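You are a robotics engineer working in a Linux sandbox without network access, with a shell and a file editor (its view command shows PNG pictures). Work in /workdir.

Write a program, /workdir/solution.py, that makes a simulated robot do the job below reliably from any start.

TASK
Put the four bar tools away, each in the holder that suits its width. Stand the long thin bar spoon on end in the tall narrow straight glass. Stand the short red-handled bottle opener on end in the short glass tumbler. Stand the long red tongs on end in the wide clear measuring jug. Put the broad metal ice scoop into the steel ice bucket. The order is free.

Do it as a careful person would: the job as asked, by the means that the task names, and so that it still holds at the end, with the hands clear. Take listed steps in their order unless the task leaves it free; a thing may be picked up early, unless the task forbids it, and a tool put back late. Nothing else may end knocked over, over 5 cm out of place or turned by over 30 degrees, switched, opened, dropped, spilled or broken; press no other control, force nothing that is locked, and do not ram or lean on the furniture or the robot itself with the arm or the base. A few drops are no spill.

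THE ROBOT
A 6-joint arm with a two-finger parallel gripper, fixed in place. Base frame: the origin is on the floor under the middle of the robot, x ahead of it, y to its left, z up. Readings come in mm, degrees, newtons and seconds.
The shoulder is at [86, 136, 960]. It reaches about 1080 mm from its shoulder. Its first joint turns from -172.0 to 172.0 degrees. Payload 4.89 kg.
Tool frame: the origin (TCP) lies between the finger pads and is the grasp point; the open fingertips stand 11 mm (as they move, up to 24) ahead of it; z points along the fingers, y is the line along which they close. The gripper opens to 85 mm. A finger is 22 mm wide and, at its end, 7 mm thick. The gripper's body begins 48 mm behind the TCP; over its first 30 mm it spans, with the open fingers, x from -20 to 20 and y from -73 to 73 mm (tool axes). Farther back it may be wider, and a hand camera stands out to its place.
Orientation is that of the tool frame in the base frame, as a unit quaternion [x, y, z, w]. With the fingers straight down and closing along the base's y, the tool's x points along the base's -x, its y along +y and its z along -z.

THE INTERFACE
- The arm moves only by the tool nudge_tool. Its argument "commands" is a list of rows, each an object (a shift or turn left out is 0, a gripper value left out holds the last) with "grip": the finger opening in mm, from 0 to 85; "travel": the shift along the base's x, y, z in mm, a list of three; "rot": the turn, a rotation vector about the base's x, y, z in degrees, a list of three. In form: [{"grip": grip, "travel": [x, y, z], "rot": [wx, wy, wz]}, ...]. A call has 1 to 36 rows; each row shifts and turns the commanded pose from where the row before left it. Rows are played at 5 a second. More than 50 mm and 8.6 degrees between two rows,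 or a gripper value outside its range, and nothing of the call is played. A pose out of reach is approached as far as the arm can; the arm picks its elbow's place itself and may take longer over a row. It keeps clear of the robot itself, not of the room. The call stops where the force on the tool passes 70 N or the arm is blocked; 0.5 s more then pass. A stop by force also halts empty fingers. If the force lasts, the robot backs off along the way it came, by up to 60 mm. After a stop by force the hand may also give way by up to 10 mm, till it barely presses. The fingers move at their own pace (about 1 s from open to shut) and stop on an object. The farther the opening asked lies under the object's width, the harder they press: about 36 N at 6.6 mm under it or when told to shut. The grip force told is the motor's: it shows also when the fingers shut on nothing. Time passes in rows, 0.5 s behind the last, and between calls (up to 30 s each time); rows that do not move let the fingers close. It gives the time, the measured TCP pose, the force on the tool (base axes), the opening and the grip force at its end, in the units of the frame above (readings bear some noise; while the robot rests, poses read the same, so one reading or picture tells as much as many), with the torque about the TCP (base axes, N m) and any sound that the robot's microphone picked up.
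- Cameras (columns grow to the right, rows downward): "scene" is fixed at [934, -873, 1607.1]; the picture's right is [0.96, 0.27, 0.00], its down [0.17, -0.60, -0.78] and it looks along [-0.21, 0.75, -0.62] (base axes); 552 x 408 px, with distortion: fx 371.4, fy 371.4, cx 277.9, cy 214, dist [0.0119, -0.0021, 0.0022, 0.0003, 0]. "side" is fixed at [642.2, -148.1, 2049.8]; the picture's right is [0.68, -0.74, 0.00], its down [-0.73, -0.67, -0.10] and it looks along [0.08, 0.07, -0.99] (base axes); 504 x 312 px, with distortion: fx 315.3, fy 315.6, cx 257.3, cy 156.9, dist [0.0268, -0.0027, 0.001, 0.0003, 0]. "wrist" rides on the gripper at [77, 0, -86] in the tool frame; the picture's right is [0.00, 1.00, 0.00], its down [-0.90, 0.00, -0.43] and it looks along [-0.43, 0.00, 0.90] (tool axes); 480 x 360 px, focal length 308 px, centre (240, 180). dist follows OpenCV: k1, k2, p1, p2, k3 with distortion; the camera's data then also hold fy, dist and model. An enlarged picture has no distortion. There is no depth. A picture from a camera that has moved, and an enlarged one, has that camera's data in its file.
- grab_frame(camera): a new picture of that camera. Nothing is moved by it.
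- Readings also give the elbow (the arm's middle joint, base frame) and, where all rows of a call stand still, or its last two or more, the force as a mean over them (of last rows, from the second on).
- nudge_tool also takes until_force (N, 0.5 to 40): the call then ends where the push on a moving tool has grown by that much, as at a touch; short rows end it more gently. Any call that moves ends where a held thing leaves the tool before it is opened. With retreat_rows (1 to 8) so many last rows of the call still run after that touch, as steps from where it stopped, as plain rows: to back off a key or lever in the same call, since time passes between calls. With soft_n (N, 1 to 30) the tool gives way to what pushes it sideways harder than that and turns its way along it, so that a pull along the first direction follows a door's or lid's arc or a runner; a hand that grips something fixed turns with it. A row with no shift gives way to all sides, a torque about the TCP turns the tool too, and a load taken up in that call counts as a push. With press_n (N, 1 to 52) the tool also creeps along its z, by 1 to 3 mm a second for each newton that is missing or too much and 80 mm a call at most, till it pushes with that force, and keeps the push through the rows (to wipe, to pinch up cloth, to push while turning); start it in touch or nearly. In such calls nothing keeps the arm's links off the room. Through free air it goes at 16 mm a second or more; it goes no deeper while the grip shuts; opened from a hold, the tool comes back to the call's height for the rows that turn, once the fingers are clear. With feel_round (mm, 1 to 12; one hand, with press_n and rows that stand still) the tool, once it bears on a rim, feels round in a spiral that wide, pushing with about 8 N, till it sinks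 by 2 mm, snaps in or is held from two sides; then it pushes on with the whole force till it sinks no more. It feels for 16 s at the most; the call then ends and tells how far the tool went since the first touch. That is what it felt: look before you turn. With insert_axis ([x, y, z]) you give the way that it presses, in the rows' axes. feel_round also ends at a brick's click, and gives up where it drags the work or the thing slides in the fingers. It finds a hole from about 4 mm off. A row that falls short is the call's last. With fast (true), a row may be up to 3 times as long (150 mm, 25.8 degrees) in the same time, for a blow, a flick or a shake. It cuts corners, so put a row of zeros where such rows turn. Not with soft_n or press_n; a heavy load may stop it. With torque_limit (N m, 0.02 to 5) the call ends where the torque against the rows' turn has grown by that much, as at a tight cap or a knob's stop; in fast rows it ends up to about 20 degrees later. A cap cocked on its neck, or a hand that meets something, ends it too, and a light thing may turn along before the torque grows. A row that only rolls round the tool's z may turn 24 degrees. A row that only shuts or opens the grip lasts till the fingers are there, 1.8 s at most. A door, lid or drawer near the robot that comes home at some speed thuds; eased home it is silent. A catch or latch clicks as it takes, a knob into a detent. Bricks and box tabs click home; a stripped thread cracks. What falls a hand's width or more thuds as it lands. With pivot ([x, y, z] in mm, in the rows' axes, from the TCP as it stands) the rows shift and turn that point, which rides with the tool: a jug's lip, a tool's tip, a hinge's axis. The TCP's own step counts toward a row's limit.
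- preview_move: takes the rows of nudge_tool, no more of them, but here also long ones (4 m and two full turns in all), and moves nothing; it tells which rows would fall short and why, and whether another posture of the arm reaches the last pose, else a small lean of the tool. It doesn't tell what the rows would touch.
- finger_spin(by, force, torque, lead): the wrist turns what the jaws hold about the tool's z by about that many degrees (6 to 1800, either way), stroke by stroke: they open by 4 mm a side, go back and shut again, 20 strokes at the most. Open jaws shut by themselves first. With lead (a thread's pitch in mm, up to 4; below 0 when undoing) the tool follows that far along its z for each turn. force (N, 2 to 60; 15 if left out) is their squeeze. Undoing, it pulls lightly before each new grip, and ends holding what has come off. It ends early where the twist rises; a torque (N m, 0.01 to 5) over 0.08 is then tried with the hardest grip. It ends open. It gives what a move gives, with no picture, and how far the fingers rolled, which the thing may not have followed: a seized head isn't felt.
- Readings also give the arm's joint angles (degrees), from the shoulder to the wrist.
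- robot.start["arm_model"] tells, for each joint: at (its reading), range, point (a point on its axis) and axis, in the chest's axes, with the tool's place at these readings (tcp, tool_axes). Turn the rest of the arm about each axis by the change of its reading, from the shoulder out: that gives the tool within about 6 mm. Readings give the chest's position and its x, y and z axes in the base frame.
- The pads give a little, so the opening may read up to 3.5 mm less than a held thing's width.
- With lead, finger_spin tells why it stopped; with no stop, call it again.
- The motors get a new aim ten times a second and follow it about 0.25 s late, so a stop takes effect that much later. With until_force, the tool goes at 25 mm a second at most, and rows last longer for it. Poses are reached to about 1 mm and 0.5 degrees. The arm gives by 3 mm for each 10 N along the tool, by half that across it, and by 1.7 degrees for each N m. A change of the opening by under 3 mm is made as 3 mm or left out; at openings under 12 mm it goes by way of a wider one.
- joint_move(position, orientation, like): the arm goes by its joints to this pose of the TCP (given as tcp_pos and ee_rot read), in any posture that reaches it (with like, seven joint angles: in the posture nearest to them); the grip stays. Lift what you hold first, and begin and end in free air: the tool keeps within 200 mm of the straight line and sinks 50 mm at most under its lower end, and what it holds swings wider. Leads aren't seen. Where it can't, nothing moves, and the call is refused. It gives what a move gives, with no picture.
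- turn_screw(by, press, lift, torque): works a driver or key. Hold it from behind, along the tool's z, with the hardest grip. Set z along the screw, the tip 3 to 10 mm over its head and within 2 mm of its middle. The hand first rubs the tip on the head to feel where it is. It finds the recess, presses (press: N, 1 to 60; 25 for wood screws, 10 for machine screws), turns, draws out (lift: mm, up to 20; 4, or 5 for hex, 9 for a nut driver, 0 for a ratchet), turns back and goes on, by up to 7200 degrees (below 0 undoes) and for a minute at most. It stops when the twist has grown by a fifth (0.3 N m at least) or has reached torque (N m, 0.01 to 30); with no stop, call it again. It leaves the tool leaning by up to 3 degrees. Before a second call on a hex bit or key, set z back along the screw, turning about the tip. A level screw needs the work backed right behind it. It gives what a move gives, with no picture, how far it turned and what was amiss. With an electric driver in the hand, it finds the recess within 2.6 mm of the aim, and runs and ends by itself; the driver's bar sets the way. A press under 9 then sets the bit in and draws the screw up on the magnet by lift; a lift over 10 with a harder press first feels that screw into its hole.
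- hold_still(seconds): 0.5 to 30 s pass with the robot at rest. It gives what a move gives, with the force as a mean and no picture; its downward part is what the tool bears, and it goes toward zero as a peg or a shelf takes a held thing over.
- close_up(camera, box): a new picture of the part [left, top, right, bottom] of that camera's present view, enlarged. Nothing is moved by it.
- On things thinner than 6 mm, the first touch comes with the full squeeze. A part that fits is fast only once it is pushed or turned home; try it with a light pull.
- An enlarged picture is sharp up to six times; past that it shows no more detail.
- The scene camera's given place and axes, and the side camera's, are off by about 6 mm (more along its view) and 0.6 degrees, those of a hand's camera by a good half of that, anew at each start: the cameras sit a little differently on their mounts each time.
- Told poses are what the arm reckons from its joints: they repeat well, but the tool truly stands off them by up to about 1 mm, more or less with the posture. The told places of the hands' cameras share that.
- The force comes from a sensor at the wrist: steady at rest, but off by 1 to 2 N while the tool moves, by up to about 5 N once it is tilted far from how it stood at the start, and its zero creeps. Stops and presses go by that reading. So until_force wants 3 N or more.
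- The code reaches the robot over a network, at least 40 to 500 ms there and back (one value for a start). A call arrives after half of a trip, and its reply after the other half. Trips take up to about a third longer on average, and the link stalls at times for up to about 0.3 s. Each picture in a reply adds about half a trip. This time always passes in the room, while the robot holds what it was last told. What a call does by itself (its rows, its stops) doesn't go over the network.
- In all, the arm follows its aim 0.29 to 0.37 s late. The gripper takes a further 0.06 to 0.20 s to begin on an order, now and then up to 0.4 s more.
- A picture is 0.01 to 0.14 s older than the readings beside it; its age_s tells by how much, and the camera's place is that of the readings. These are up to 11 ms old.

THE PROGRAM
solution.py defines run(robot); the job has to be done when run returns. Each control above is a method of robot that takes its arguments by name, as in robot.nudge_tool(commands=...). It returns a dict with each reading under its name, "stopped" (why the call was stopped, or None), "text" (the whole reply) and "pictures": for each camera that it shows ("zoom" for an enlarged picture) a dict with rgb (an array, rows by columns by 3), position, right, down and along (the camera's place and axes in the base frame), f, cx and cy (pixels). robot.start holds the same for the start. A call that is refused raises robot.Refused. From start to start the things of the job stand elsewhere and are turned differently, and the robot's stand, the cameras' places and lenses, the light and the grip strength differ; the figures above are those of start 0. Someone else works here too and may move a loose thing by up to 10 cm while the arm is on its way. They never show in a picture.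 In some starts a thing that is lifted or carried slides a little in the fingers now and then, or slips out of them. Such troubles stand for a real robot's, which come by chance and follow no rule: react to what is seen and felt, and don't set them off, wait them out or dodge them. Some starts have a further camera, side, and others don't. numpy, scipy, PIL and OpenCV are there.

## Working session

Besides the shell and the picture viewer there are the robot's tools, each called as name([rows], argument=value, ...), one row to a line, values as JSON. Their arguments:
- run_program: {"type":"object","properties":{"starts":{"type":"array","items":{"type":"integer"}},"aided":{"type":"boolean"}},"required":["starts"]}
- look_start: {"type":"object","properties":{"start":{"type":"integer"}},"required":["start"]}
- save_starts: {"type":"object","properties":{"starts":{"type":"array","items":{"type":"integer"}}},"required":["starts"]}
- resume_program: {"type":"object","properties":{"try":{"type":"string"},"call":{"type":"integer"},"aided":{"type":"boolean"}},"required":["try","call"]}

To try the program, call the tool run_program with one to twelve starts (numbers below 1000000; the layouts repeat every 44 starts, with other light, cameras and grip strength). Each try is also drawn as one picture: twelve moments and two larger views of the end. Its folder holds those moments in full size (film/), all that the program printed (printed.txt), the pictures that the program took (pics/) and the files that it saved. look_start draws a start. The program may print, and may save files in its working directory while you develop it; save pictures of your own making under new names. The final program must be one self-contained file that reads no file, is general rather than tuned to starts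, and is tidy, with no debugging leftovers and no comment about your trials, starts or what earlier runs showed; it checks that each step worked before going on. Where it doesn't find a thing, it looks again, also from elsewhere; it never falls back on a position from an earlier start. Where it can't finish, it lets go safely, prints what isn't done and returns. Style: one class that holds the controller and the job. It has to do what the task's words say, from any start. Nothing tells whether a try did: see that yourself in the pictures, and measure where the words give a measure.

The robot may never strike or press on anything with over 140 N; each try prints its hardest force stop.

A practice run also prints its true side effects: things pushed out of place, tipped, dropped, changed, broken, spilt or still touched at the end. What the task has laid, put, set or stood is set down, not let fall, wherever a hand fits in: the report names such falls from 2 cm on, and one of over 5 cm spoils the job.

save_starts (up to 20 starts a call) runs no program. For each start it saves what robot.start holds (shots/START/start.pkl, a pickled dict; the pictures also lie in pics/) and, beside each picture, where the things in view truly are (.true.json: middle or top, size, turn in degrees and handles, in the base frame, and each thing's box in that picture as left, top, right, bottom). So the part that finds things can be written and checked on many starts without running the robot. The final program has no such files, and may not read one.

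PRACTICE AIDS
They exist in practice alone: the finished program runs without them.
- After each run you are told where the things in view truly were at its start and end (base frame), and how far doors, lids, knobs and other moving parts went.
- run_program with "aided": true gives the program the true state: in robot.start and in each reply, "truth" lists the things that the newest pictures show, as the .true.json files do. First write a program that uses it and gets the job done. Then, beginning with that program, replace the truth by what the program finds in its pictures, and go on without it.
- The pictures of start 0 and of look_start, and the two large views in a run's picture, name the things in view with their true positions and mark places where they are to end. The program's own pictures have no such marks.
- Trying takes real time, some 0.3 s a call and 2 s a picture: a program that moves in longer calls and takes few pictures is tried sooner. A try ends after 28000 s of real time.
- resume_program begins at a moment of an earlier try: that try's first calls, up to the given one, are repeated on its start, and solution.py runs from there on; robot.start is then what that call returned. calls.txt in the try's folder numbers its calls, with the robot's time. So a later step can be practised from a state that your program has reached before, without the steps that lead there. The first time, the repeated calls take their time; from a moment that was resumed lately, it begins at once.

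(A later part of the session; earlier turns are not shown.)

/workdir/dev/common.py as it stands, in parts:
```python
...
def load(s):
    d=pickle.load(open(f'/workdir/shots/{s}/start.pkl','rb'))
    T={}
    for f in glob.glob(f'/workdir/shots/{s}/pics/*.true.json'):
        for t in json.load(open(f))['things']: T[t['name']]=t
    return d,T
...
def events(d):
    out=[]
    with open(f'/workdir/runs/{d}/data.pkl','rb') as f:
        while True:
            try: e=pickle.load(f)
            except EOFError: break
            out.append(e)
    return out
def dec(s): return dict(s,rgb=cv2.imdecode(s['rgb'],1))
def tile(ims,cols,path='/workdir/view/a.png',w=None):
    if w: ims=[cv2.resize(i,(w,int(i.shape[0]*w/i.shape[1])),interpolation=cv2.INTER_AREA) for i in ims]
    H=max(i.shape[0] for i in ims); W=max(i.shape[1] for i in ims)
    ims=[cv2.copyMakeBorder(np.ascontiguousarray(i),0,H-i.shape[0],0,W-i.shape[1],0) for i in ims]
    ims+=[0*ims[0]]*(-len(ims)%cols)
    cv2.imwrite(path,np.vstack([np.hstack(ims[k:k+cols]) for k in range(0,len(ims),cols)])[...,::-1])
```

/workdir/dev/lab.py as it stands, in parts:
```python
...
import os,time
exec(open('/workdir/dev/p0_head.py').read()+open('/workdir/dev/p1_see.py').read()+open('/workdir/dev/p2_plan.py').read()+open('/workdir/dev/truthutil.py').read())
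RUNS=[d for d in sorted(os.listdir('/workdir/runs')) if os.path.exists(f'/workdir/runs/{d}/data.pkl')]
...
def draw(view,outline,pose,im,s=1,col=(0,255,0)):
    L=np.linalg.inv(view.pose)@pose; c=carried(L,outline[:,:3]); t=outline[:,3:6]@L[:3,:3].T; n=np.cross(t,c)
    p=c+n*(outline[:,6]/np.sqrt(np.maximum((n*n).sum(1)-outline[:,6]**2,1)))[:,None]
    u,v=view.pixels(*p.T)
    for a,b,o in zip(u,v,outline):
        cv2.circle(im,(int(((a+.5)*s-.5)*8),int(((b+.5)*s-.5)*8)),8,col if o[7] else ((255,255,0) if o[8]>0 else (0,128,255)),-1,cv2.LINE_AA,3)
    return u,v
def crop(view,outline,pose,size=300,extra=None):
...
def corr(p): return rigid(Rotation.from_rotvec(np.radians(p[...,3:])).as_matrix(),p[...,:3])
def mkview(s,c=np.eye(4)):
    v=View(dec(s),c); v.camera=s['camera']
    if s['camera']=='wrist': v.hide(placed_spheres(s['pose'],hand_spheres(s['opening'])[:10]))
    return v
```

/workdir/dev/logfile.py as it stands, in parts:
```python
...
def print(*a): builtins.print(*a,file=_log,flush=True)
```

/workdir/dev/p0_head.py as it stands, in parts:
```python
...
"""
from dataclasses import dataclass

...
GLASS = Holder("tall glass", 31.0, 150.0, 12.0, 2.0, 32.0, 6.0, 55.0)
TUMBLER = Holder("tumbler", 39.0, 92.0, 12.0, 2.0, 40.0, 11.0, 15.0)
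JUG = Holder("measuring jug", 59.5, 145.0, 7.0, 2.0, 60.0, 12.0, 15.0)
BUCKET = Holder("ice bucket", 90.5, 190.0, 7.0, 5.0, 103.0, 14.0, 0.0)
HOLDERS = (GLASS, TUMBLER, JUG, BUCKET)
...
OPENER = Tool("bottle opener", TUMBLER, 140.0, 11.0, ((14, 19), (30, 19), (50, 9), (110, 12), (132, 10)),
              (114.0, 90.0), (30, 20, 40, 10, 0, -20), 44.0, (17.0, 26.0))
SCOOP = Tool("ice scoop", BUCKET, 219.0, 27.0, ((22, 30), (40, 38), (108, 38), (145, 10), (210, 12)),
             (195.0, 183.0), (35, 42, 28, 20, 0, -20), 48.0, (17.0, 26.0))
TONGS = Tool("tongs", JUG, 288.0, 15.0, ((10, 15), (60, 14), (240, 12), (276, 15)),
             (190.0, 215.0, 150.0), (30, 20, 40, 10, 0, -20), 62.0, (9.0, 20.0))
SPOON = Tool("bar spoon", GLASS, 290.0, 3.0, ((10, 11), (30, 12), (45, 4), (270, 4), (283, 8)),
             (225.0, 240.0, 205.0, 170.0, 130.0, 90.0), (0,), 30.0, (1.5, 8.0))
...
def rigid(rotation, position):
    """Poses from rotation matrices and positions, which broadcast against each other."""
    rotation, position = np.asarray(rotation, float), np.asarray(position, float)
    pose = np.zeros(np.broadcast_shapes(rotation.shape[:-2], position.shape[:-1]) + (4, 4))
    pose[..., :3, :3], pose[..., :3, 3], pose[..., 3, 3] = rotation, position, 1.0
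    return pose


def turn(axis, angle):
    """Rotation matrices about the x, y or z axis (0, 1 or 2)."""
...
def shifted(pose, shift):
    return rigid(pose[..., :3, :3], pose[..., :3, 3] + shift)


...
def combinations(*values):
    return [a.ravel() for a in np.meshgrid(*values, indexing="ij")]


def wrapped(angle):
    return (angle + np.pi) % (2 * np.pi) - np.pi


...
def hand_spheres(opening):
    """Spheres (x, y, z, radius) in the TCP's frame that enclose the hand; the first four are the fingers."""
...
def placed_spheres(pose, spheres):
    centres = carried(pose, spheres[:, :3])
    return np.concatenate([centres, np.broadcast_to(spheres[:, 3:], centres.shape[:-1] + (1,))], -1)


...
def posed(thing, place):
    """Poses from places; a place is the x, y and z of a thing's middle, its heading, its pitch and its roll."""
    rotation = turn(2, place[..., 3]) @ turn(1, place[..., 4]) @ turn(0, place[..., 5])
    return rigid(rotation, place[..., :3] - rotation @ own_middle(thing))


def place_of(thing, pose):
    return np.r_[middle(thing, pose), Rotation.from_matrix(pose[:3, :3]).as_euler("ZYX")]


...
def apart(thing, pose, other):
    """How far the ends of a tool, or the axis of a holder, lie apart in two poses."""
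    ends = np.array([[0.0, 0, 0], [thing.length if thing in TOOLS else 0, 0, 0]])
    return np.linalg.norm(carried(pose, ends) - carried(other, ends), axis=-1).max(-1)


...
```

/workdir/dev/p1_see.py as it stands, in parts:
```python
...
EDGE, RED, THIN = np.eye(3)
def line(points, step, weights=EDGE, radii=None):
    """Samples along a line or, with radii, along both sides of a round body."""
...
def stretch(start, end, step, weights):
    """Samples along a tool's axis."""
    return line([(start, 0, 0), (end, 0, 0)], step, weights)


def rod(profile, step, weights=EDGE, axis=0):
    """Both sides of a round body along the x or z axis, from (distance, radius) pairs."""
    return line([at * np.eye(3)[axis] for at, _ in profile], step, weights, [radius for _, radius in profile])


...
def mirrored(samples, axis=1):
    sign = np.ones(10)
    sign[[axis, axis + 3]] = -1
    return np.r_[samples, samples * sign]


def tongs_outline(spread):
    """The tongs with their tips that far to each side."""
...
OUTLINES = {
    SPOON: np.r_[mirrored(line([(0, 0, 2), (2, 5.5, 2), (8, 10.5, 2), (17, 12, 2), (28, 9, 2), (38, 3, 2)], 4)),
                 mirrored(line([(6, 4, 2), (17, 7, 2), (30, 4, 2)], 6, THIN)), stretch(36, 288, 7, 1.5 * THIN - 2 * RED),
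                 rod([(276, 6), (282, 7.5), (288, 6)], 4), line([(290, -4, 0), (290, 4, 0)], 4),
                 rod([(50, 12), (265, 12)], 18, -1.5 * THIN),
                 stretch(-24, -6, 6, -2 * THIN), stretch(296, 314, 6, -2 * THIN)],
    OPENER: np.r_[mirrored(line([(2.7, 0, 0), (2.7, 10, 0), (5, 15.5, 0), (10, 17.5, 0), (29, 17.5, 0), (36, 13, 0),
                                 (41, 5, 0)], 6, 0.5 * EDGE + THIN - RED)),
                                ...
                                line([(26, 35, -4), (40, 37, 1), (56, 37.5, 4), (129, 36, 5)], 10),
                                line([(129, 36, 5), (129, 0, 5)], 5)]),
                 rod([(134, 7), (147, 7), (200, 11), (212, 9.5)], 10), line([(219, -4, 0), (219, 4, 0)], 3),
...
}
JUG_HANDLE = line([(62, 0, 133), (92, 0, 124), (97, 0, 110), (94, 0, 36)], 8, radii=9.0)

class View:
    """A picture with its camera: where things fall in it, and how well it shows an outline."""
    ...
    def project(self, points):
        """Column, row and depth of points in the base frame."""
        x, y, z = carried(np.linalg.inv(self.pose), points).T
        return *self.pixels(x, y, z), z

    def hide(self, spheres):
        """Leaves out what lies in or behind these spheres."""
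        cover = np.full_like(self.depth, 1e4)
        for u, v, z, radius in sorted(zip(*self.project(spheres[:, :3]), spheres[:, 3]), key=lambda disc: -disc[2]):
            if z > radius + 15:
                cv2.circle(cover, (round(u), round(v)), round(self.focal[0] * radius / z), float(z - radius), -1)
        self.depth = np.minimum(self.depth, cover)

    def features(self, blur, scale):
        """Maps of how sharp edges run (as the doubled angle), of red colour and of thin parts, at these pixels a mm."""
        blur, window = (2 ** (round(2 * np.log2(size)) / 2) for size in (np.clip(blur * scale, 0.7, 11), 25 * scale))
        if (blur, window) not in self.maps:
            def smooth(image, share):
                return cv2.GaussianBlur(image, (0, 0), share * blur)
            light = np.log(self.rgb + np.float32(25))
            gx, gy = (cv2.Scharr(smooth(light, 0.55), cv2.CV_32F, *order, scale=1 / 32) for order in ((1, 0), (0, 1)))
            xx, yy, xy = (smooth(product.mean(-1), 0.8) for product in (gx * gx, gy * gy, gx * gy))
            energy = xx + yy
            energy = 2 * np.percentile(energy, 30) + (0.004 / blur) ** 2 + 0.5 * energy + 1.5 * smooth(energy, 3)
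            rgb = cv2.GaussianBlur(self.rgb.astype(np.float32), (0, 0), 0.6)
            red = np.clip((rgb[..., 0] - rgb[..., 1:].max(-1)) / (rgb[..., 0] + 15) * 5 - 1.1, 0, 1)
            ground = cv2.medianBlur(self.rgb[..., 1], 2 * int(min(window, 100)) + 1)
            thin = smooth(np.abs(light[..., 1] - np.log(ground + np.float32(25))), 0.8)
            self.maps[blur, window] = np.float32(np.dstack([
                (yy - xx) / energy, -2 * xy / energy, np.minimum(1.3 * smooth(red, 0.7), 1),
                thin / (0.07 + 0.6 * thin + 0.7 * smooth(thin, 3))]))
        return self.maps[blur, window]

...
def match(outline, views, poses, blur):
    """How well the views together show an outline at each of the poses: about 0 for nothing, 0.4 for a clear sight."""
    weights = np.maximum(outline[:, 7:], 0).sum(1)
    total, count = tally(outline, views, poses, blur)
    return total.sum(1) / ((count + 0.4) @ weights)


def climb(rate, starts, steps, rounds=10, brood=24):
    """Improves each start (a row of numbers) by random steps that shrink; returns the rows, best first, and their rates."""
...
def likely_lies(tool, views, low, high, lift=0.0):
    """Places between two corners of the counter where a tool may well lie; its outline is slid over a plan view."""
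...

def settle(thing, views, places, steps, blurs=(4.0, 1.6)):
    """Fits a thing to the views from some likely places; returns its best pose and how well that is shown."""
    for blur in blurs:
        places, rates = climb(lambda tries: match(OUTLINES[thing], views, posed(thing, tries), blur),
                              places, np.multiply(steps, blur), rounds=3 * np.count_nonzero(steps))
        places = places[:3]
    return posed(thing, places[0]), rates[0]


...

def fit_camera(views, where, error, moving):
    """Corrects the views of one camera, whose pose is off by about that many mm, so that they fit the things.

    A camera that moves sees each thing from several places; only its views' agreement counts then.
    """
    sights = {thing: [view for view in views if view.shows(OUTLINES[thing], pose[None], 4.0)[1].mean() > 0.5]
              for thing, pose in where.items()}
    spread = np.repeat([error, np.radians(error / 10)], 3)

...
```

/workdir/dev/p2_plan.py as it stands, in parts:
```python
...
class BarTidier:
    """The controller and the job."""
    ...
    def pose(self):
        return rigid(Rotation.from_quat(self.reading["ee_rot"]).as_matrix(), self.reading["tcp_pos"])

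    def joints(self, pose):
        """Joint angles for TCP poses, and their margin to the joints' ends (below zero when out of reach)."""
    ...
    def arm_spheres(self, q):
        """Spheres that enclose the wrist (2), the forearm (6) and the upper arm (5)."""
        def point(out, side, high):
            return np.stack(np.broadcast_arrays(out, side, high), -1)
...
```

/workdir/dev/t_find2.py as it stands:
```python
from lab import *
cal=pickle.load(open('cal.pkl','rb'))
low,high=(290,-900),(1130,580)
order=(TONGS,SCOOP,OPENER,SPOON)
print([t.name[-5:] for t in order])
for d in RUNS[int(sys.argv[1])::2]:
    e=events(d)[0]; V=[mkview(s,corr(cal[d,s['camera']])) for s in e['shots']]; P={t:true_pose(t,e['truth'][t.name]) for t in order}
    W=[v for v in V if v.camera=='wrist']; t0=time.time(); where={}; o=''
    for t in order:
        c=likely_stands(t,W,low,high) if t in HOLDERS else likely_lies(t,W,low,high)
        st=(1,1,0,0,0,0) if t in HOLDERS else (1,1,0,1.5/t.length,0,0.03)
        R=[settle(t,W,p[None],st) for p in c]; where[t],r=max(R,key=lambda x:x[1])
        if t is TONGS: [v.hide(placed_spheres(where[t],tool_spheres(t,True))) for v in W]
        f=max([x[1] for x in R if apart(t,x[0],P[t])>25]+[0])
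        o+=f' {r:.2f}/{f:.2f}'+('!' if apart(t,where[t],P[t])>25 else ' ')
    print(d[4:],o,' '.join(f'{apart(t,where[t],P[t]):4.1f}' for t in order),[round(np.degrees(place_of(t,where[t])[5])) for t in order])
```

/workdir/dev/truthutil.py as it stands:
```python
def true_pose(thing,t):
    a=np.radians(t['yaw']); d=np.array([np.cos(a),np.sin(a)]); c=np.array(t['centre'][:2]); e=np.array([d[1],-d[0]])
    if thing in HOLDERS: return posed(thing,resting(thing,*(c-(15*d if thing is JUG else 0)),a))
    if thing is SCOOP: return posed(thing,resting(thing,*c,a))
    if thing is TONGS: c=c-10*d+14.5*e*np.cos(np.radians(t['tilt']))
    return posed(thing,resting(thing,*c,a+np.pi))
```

View /workdir/view/a.png

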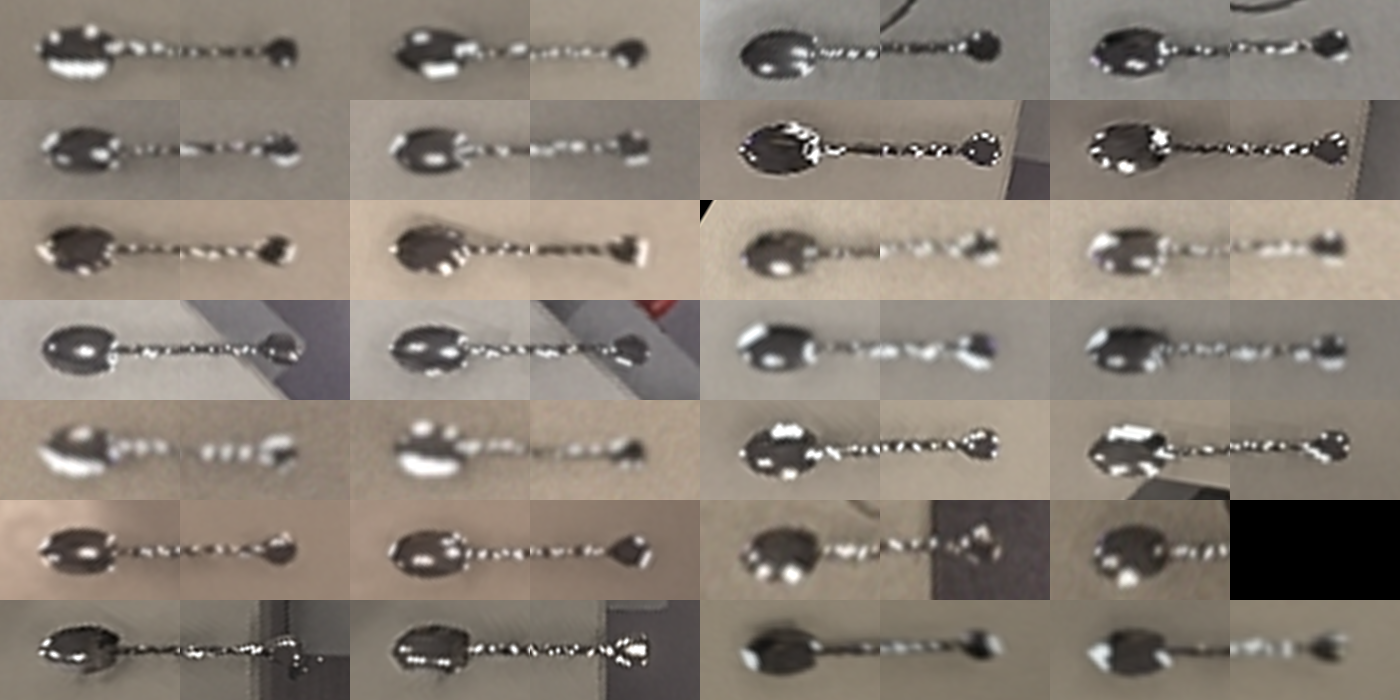

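```bash
cd /workdir/dev; python3 - <<'E'
s=open('p1_see.py').read()
a=s.index("    SPOON: np.r_["); b=s.index("    OPENER: np.r_[")
s=s[:a]+'''    SPOON: np.r_[mirrored(line([(0, 0, 2), (2, 5.5, 2), (8, 10.5, 2), (19, 12, 2), (30, 10, 2), (39, 3, 2)], 5)),
                 mirrored(line([(6, 4, 2), (14, 7, 2), (26, 7, 2), (35, 4, 2)], 5, 2 * THIN)),
                 stretch(40, 288, 7, 1.5 * THIN - 2 * RED), rod([(278, 4), (288, 4)], 5, THIN),
                 rod([(276, 6), (282, 7.5), (288, 6)], 4), line([(290, -4, 0), (290, 4, 0)], 4),
                 rod([(50, 12), (245, 12)], 18, -1.5 * THIN), rod([(254, 7.5), (269, 7.5)], 5, -3 * THIN),
                 stretch(-24, -6, 6, -2 * THIN), stretch(296, 314, 6, -2 * THIN)],
'''+s[b:]
open('p1_see.py','w').write(s)
E
sed -i 's/0,0.03)$/0,0.03*(t is SCOOP))/' t_find2.py; export OMP_NUM_THREADS=1; (python3 t_find2.py 0 > /tmp/a0.txt &  python3 t_find2.py 1 > /tmp/a1.txt; wait); cat /tmp/a0.txt /tmp/a1.txt
cat > t.py <<'E'
from lab import *
cal=pickle.load(open('cal.pkl','rb')); ims=[]
for d in RUNS[:8]:
  for e in events(d):
    if e['tag']=='pre' and e['tool']=='ice scoop':
        t=SCOOP; P=true_pose(t,e['truth'][t.name])@rigid(turn(0,.17),[0,0,0])
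        for s in e['shots']:
            v=mkview(s,corr(cal[d,s['camera']])); 
            ims.append(crop(v,OUTLINES[t],P,350) if s['camera']!='wrist' else cv2.resize((lambda im:(draw(v,OUTLINES[t],P,im),im)[1])(v.rgb.copy()),(350,262)))
        break
tile(ims,4)
E
python3 t.py
```

```text
['tongs', 'scoop', 'pener', 'spoon']
start10  0.67/0.34  0.52/0.26  0.62/0.43  0.47/0.33   0.9  2.3  2.5  0.3 [0, 11, 0, 0]
start1  0.61/0.32  0.41/0.26  0.66/0.46  0.45/0.34   0.9 15.4  2.5  2.0 [0, 18, 0, 0]
start12  0.69/0.35  0.49/0.28  0.63/0.37  0.54/0.37   3.7  1.4  1.2  2.4 [0, 10, 0, 0]
start15  0.66/0.34  0.47/0.27  0.68/0.43  0.57/0.35   0.8  0.8  1.3  1.0 [0, 4, 0, 0]
start2  0.50/0.24  0.40/0.24  0.62/0.45  0.39/0.29   1.4  5.5  0.7  1.8 [0, 16, 0, 0]
start4  0.67/0.35  0.46/0.28  0.68/0.40  0.49/0.35   1.9  1.6  1.7  2.0 [0, 8, 0, 0]
start7  0.66/0.36  0.54/0.25  0.75/0.51  0.53/0.42   1.1  2.9  2.1  0.9 [0, 9, 0, 0]
['tongs', 'scoop', 'pener', 'spoon']
start23  0.60/0.28  0.50/0.27  0.71/0.49  0.54/0.36   2.6  1.9  1.3  1.3 [0, 8, 0, 0]
start11  0.66/0.37  0.48/0.28  0.71/0.47  0.62/0.46   1.7  3.1  0.6  1.0 [0, 14, 0, 0]
start13  0.64/0.32  0.42/0.27  0.58/0.43  0.45/0.32   3.2  2.8  1.3  1.3 [0, 9, 0, 0]
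start18  0.63/0.33  0.49/0.28  0.66/0.45  0.47/0.32   2.0  3.3  1.3  1.4 [0, 7, 0, 0]
start3  0.72/0.38  0.47/0.28  0.68/0.48  0.54/0.38   2.0  1.5  1.2  2.6 [0, 11, 0, 0]
start6  0.68/0.37  0.52/0.28  0.63/0.44  0.48/0.34   1.4  2.6  1.1  4.5 [0, 11, 0, 0]
start9  0.58/0.27  0.42/0.26  0.63/0.45  0.53/0.36   1.9 15.2  1.8  1.7 [0, 17, 0, 0]
```

View /workdir/view/a.png

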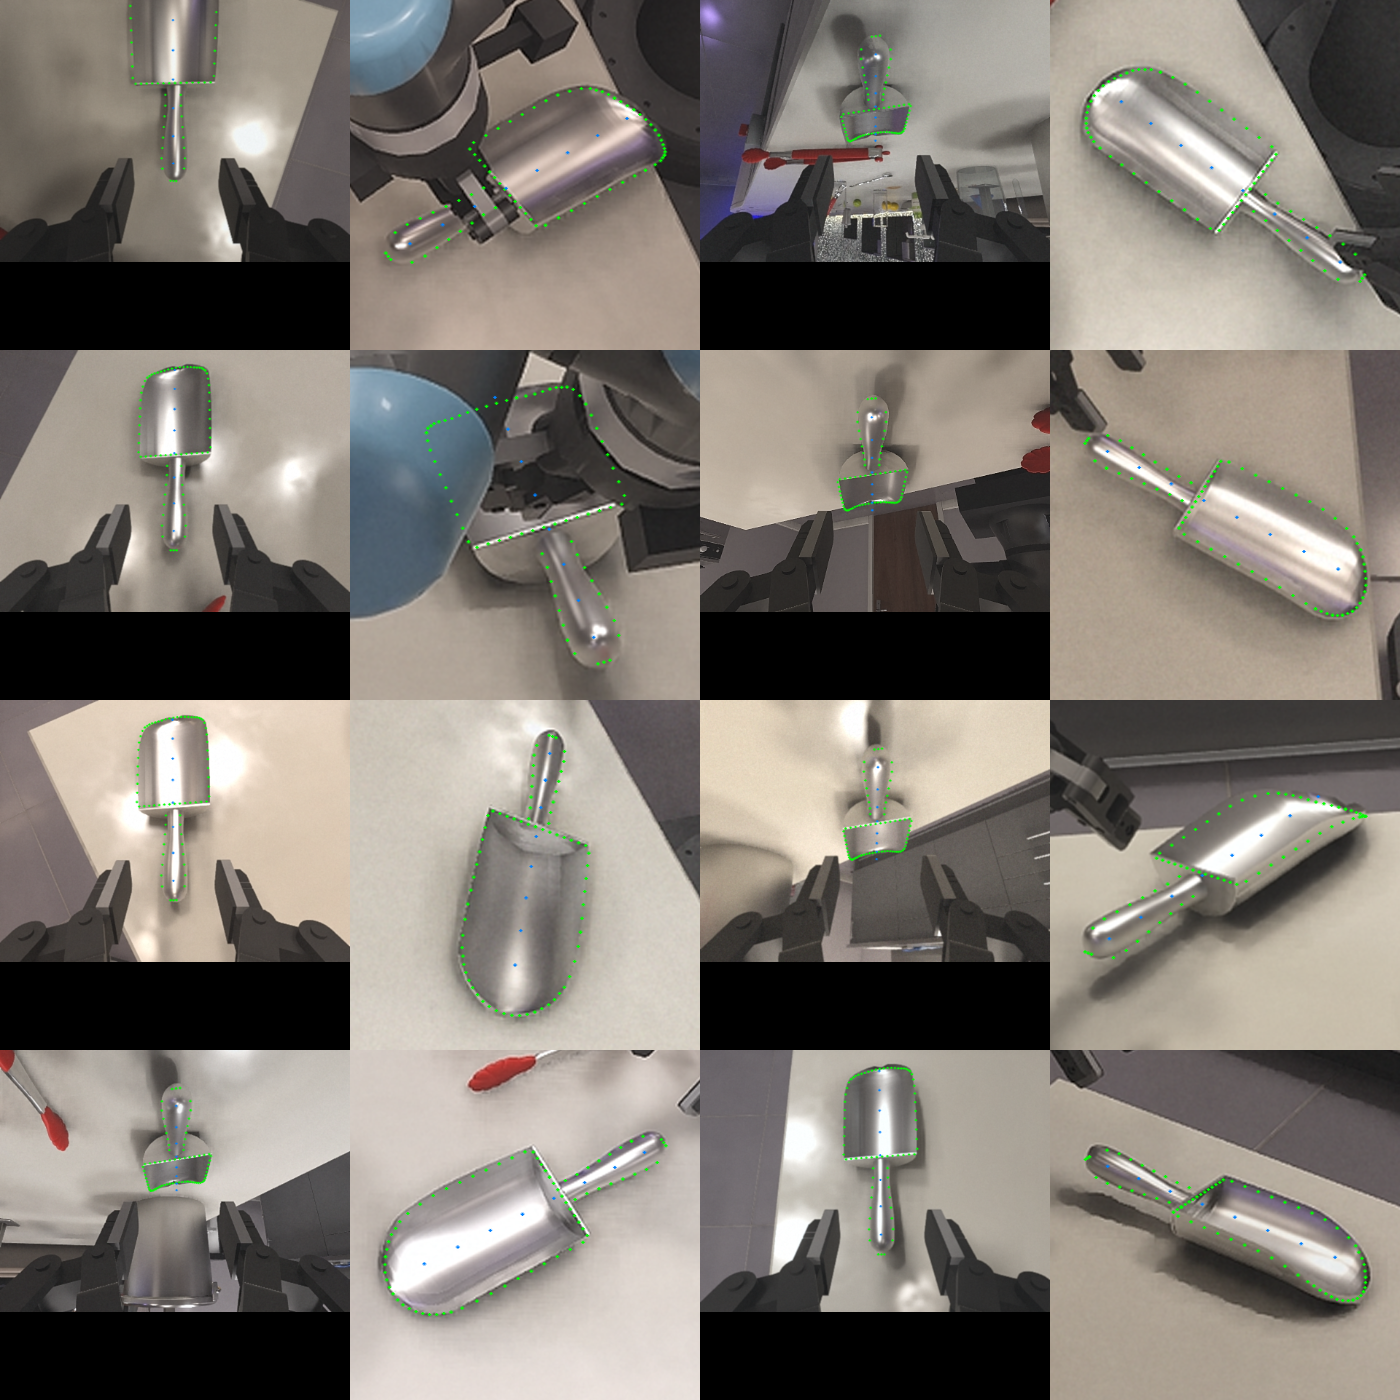

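```bash
cd /workdir/dev; python3 - <<'E'
s=open('p1_see.py').read()
s=s.replace('''line([(129, 36, 5), (129, 0, 5)], 5)]),''','''line([(129, 0, 5), (129, 36, 5), (129, 33, -8), (129, 25, -18), (129, 13, -25),
                                      (129, 0, -27)], 6)]),''')
open('p1_see.py','w').write(s)
E
export OMP_NUM_THREADS=1; (python3 t_find2.py 0 > /tmp/a0.txt &  python3 t_find2.py 1 > /tmp/a1.txt; wait); cat /tmp/a0.txt /tmp/a1.txt | cut -c1-200
cat > t.py <<'E'
from lab import *
cal=pickle.load(open('cal.pkl','rb')); ims=[]
for d in RUNS[:12]:
  for e in events(d):
    if e['tag']=='held' and e['tool']=='tongs':
        t=TONGS; s=e['shots'][-1]; P=s['pose']@e['in_hand']
        v=mkview(s,corr(cal[d,s['camera']])); 
        ims.append(crop(v,tongs_outline(2),P,350))
        break
tile(ims,4)
E
python3 t.py
```

```text
['tongs', 'scoop', 'pener', 'spoon']
start10  0.67/0.34  0.42/0.26  0.62/0.43  0.47/0.33   0.9  2.6  2.5  0.3 [0, 11, 0, 0]
start1  0.61/0.32  0.40/0.26  0.66/0.46  0.45/0.34   0.9  8.5  2.5  2.0 [0, 20, 0, 0]
start12  0.69/0.35  0.43/0.24  0.63/0.37  0.54/0.37   3.7  1.9  1.2  2.4 [0, 12, 0, 0]
start15  0.66/0.34  0.37/0.28  0.68/0.43  0.57/0.35   0.8  0.8  1.3  1.0 [0, 6, 0, 0]
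start2  0.50/0.24  0.36/0.24  0.62/0.45  0.39/0.29   1.4  9.2  0.7  1.8 [0, 14, 0, 0]
start4  0.67/0.35  0.43/0.27  0.68/0.40  0.49/0.35   1.9  1.7  1.7  2.0 [0, 8, 0, 0]
start7  0.66/0.36  0.48/0.24  0.75/0.51  0.53/0.42   1.1  2.7  2.1  0.9 [0, 8, 0, 0]
['tongs', 'scoop', 'pener', 'spoon']
start23  0.60/0.28  0.45/0.29  0.71/0.49  0.54/0.36   2.6  1.8  1.3  1.3 [0, 7, 0, 0]
start11  0.66/0.37  0.46/0.26  0.71/0.47  0.62/0.46   1.7  2.3  0.6  1.0 [0, 15, 0, 0]
start13  0.64/0.32  0.37/0.21  0.58/0.43  0.45/0.32   3.2  2.6  1.3  1.3 [0, 9, 0, 0]
start18  0.63/0.33  0.45/0.27  0.66/0.45  0.47/0.32   2.0  3.4  1.3  1.4 [0, 7, 0, 0]
start3  0.72/0.38  0.42/0.26  0.68/0.48  0.54/0.38   2.0  1.3  1.2  2.6 [0, 11, 0, 0]
start6  0.68/0.37  0.46/0.18  0.63/0.44  0.48/0.34   1.4  2.4  1.1  4.5 [0, 11, 0, 0]
start9  0.58/0.27  0.40/0.30  0.63/0.45  0.53/0.36   1.9  3.2  1.8  1.7 [0, 16, 0, 0]
```

View /workdir/view/a.png

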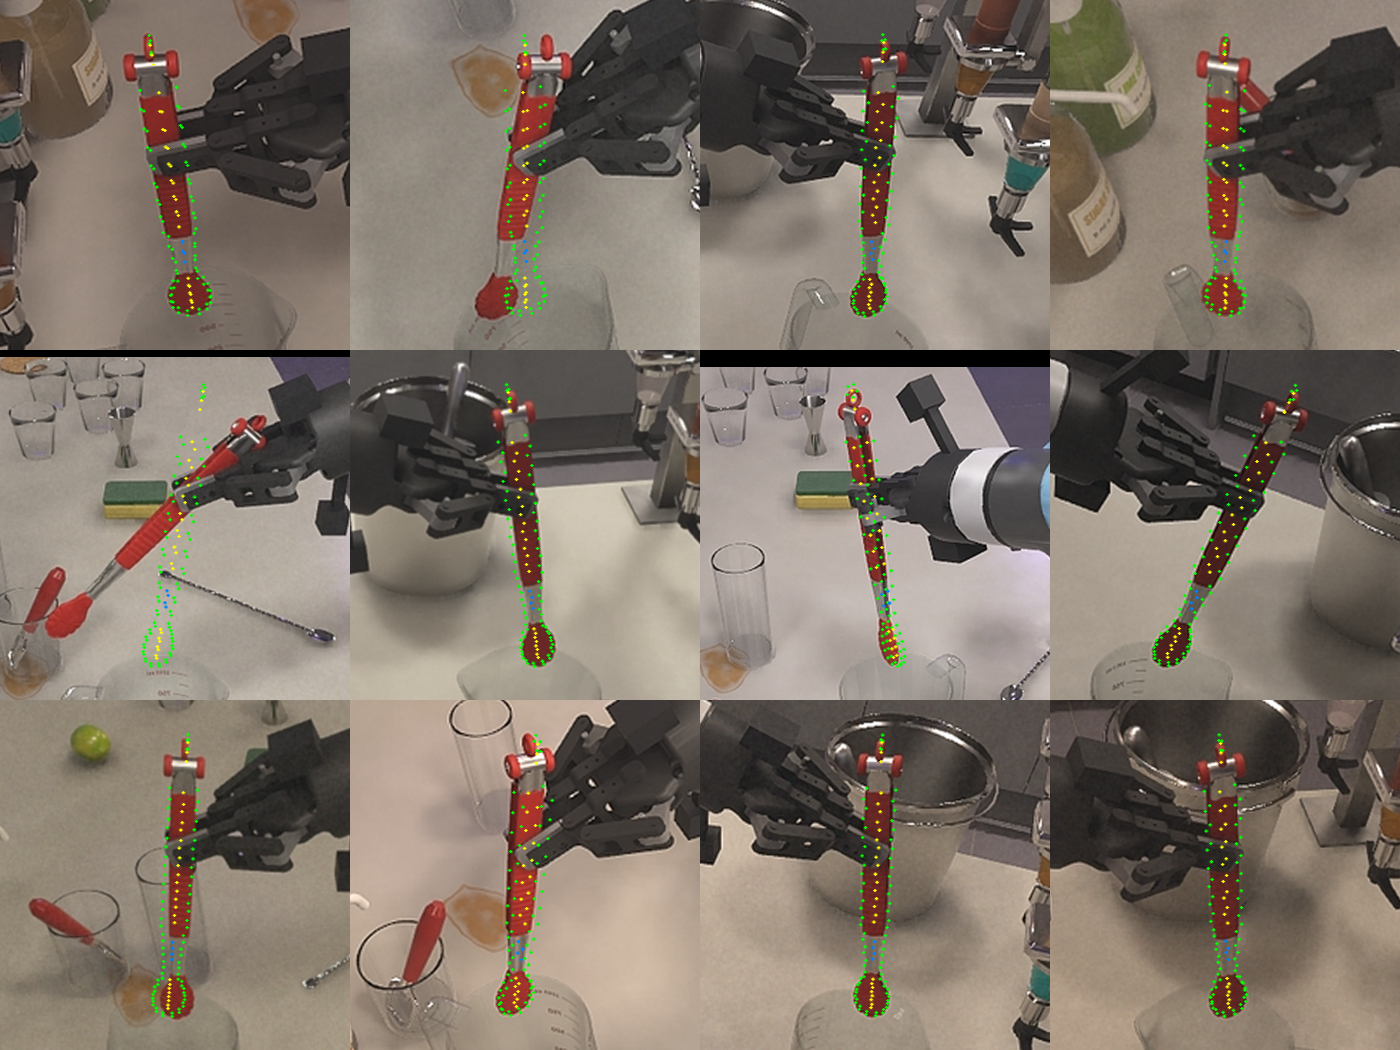

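```bash
cd /workdir/dev; python3 - <<'E'
s=open('p1_see.py').read()
s=s.replace('''line([(129, 0, 5), (129, 36, 5), (129, 33, -8), (129, 25, -18), (129, 13, -25),
                                      (129, 0, -27)], 6)]),''','''line([(129, 36, 5), (129, 0, 5)], 4),
                                line([(129, 35, -2), (129, 27, -16), (129, 13, -25), (129, 0, -27)], 7, EDGE / 2)]),''')
s=s.replace('''JUG_HANDLE = line(''','''SHUT_TONGS = tongs_outline(2)
JUG_HANDLE = line(''')
a=s.index("    def hide(self"); b=s.index("    def features(")
s=s[:a]+'''    def without(self, spheres):
        """The same view, but for what lies in or behind these spheres."""
        cover = np.full_like(self.depth, 1e4)
        for u, v, z, radius in sorted(zip(*self.project(spheres[:, :3]), spheres[:, 3]), key=lambda disc: -disc[2]):
            if z > radius + 15:
                cv2.circle(cover, (round(u), round(v)), round(self.focal[0] * radius / z), float(z - radius), -1)
        view = copy.copy(self)
        view.depth = np.minimum(self.depth, cover)
        return view

    def box(self, spheres):
        """Left, top, right and bottom of the part of the picture that shows these spheres."""
        u, v, z = self.project(spheres[:, :3])
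        margin, size = self.focal[0] * spheres[:, 3] / np.maximum(z, 100), np.array(self.depth.shape[::-1])
        first = np.clip([(u - margin).min(), (v - margin).min()], 0, size - 40)
        return [int(edge) for edge in np.r_[first, np.clip([(u + margin).max(), (v + margin).max()], first + 40, size)]]

'''+s[b:]
a=s.index("def settle("); b=s.index("def fit_camera(")
s=s[:a]+'''def fit(outline, views, poses_of, starts, steps, keep=8):
    """Fits an outline whose poses follow from rows of numbers; returns the best pose and how well that is shown.

    The steps are those for each number that move the outline by about a millimetre.
    """
    starts = starts[np.argsort(-match(outline, views, poses_of(starts), 4.0))[:keep]] if len(starts) > keep else starts
    for blur in (4.0, 1.6):
        best, rates = climb(lambda tries: match(outline, views, poses_of(tries), blur),
                            starts, np.multiply(steps, blur), rounds=3 * np.count_nonzero(steps))
        starts = best[:3]
    return poses_of(best[0]), rates[0]


def settle(thing, views, places):
    """Fits a thing that rests on the counter, from some likely places."""
    steps = (1, 1, 0, 0, 0, 0) if thing in HOLDERS else (1, 1, 0, 1.5 / thing.length, 0, 0.03 * (thing is SCOOP))
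    return fit(OUTLINES[thing], views, lambda tries: posed(thing, tries), np.atleast_2d(places), steps, 12)


def find(thing, views, low, high):
    """Fits a thing that rests between two corners of the counter."""
    return settle(thing, views, (likely_stands if thing in HOLDERS else likely_lies)(thing, views, low, high))


def find_tumbled(tool, views, low, high):
    """Fits a tool that may lie rolled over, or propped on something, between two corners of the counter."""
    places = np.concatenate([likely_lies(tool, views, low, high, lift) for lift in (0, 20)])
    pitch, roll = combinations((-0.16, -0.08, 0, 0.08, 0.16), np.radians(np.arange(0, 360, 30)))
    places = (places[:, None] + np.c_[np.zeros((len(roll), 4)), pitch, roll]).reshape(-1, 6)
    steps = (1, 1, 1.5, 1.5 / tool.length, 2 / tool.length, 0.04)
    return fit(OUTLINES[tool], views, lambda tries: posed(tool, tries), places, steps, 24)


def find_leaning(tool, views, foot):
    """Fits a tool that leans in its holder, which stands at that point."""
    holder = tool.holder

    def leaning(numbers):
        toward, roll, back, aside, lean, rise = np.moveaxis(numbers, -1, 0)
        inner = 0.85 * holder.radius
        tip = np.stack([-back.clip(-inner, inner), aside.clip(-inner, inner), holder.floor + rise.clip(-5, 30)], -1)
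        return rigid(turn(2, toward), foot) @ rigid(turn(1, lean.clip(0, 0.9) - np.pi / 2) @ turn(0, roll), tip)

    toward, roll, back = combinations(np.radians(np.arange(0, 360, 6)), np.radians(np.arange(0, 360, 45)),
                                      holder.radius * np.array([0.2, 0.4, 0.6, 0.8]))
    lean = np.arctan((back + holder.radius - 6) / (holder.height - holder.floor))
    starts = np.c_[toward, roll, back, 0 * back, lean, 0 * back + 3]
    return fit(OUTLINES[tool], views, leaning, starts, (0.015, 0.04, 1, 1, 1 / tool.length, 1))


def find_held(tool, views, hand, in_hand):
    """Fits a tool that may have slid or swung between the fingers of a hand at that pose."""
    axis = in_hand[:3, 0]
    pivot = in_hand[:3, 3] - axis * (axis @ in_hand[:3, 3])

    def slid(numbers):
        swing, along, across = np.moveaxis(numbers, -1, 0)
        shift = along[..., None] * axis + across.clip(-15, 15)[..., None] * np.cross(axis, (0, 1, 0))
        return hand @ rigid(turn(1, swing), pivot + shift) @ shifted(in_hand, -pivot)

    outline = SHUT_TONGS if tool is TONGS and abs(in_hand[1, 1]) > 0.7 else OUTLINES[tool]
    starts = np.transpose(combinations(np.radians(np.arange(-75, 76, 1.5)), np.arange(-24, 25, 6), (-5, 0, 5)))
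    return fit(outline, views, slid, starts, (1 / tool.length, 1, 1))


def turned_to_handle(views, jug):
    """The jug's pose with its x axis towards the handle."""
    poses = jug @ rigid(turn(2, np.radians(np.arange(0, 360, 3))), np.zeros(3))
    return poses[match(JUG_HANDLE, views, poses, 2.5).argmax()]


'''+s[b:]
open('p1_see.py','w').write(s)
s=open('p0_head.py').read()
s=s.replace("from dataclasses import","import copy\nfrom dataclasses import")
open('p0_head.py','w').write(s)
s=open('lab.py').read()
a=s.index("def mkview")
s=s[:a]+'''class _R: pass
_r=_R(); _r.start=load(0)[0]; BOT=BarTidier(_r)
def mkview(s,c=np.eye(4),base=None):
    v=View(dec(s),c); v.camera=s['camera']; hand=placed_spheres(s['pose'],hand_spheres(s['opening']))
    return v.without(hand[:10] if s['camera']=='wrist' else np.r_[hand,BOT.arm_spheres(BOT.joints(s['pose'])[0])])
'''
open('lab.py','w').write(s)
E
cat > t_survey.py <<'E'
from lab import *
low,high=(290,-900),(1130,580)
order=(BUCKET,TONGS,SCOOP,OPENER,SPOON,TUMBLER,GLASS,JUG); out={}
print([t.name[-5:] for t in order])
for d in RUNS[int(sys.argv[1])::2]:
    e=events(d)[0]; V=[mkview(s) for s in e['shots']]; P={t:true_pose(t,e['truth'][t.name]) for t in order}
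    W=[v for v in V if v.camera=='wrist']; t0=time.time(); where={}; o=''
    for t in order:
        where[t],r=find(t,W,low,high); o+=f' {r:.2f}'
    for k in range(2):
        out[d,'wrist']=fit_camera(W,where,3.,True)
        for t in order: where[t],r=settle(t,W,place_of(t,where[t]))
    for cam in('scene','side'):
        F=[v for v in V if v.camera==cam]
        if F: out[d,cam]=fit_camera(F,where,6.,False)
    where[JUG]=turned_to_handle(W,where[JUG]); out[d]={t.name:w for t,w in where.items()}
    print(d[4:],o,'|',' '.join(f'{apart(t,where[t],P[t]):4.1f}' for t in order),'jug',round(np.degrees(wrapped(place_of(JUG,where[JUG])[3]-place_of(JUG,P[JUG])[3]))),f'{time.time()-t0:.0f}s')
pickle.dump(out,open(f'self{sys.argv[1]}.pkl','wb'))
E
cat > two.sh <<'E'
export OMP_NUM_THREADS=1; f=$1; shift; (python3 $f 0 "$@" > /tmp/a0.txt 2>&1 &  python3 $f 1 "$@" > /tmp/a1.txt 2>&1; wait); cat /tmp/a0.txt /tmp/a1.txt
E
sh two.sh t_survey.py
```

```text
['ucket', 'tongs', 'scoop', 'pener', 'spoon', 'mbler', 'glass', 'g jug']
start10  0.33 0.63 0.47 0.59 0.45 0.46 0.49 0.40 |  0.8  0.4  2.2  2.0  1.8  1.4  1.0  2.0 jug 2 13s
start1  0.34 0.60 0.43 0.64 0.44 0.41 0.51 0.40 |  1.5  0.7  8.5  2.1  3.8  3.3  1.2  0.4 jug -2 12s
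start12  0.37 0.66 0.43 0.59 0.52 0.41 0.40 0.50 |  1.0  2.6  1.9  2.2  1.8  1.2  2.5  1.3 jug 2 13s
start15  0.32 0.62 0.44 0.64 0.52 0.44 0.45 0.42 |  2.6  1.7  3.1  3.2  3.0  1.4  1.6  2.1 jug 1 13s
start2  0.29 0.50 0.39 0.55 0.33 0.29 0.37 0.37 |  1.0  2.0  8.9  1.3  2.3  1.5  1.0  1.3 jug 0 12s
start4  0.29 0.65 0.39 0.63 0.43 0.44 0.35 0.38 |  0.7  2.5  2.1  1.7  1.9  1.4  1.8  1.1 jug 1 13s
start7  0.31 0.62 0.48 0.66 0.45 0.44 0.36 0.42 |  2.7  1.3  3.5  3.9  4.3  2.2  2.3  2.3 jug 1 13s
['ucket', 'tongs', 'scoop', 'pener', 'spoon', 'mbler', 'glass', 'g jug']
start23  0.36 0.47 0.46 0.66 0.51 0.47 0.45 0.42 |  0.4  3.0  1.9  1.6  1.4  1.2  1.5  0.4 jug 0 13s
start11  0.37 0.67 0.47 0.71 0.60 0.49 0.52 0.48 |  2.2  1.3  4.8  2.6  3.2  2.0  2.7  2.7 jug 1 12s
start13  0.38 0.64 0.39 0.58 0.45 0.42 0.45 0.44 |  1.4  3.9  1.4  1.8  1.4  1.6  1.4  1.7 jug 1 13s
start18  0.29 0.54 0.41 0.59 0.42 0.43 0.43 0.41 |  2.2  2.8  1.8  2.2  1.1  3.4  1.8  1.0 jug 0 13s
start3  0.30 0.57 0.41 0.58 0.42 0.39 0.48 0.44 |  1.6  2.6  0.4  1.5  3.1  0.9  1.1  1.1 jug 3 12s
start6  0.26 0.67 0.47 0.63 0.47 0.40 0.53 0.35 |  0.5  2.3  2.7  0.8  3.4  3.1  1.4  1.3 jug 0 13s
start9  0.33 0.58 0.41 0.64 0.50 0.48 0.42 0.43 |  1.5  3.2  7.2  1.8  2.8  2.1  2.7  1.5 jug 3 13s
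```

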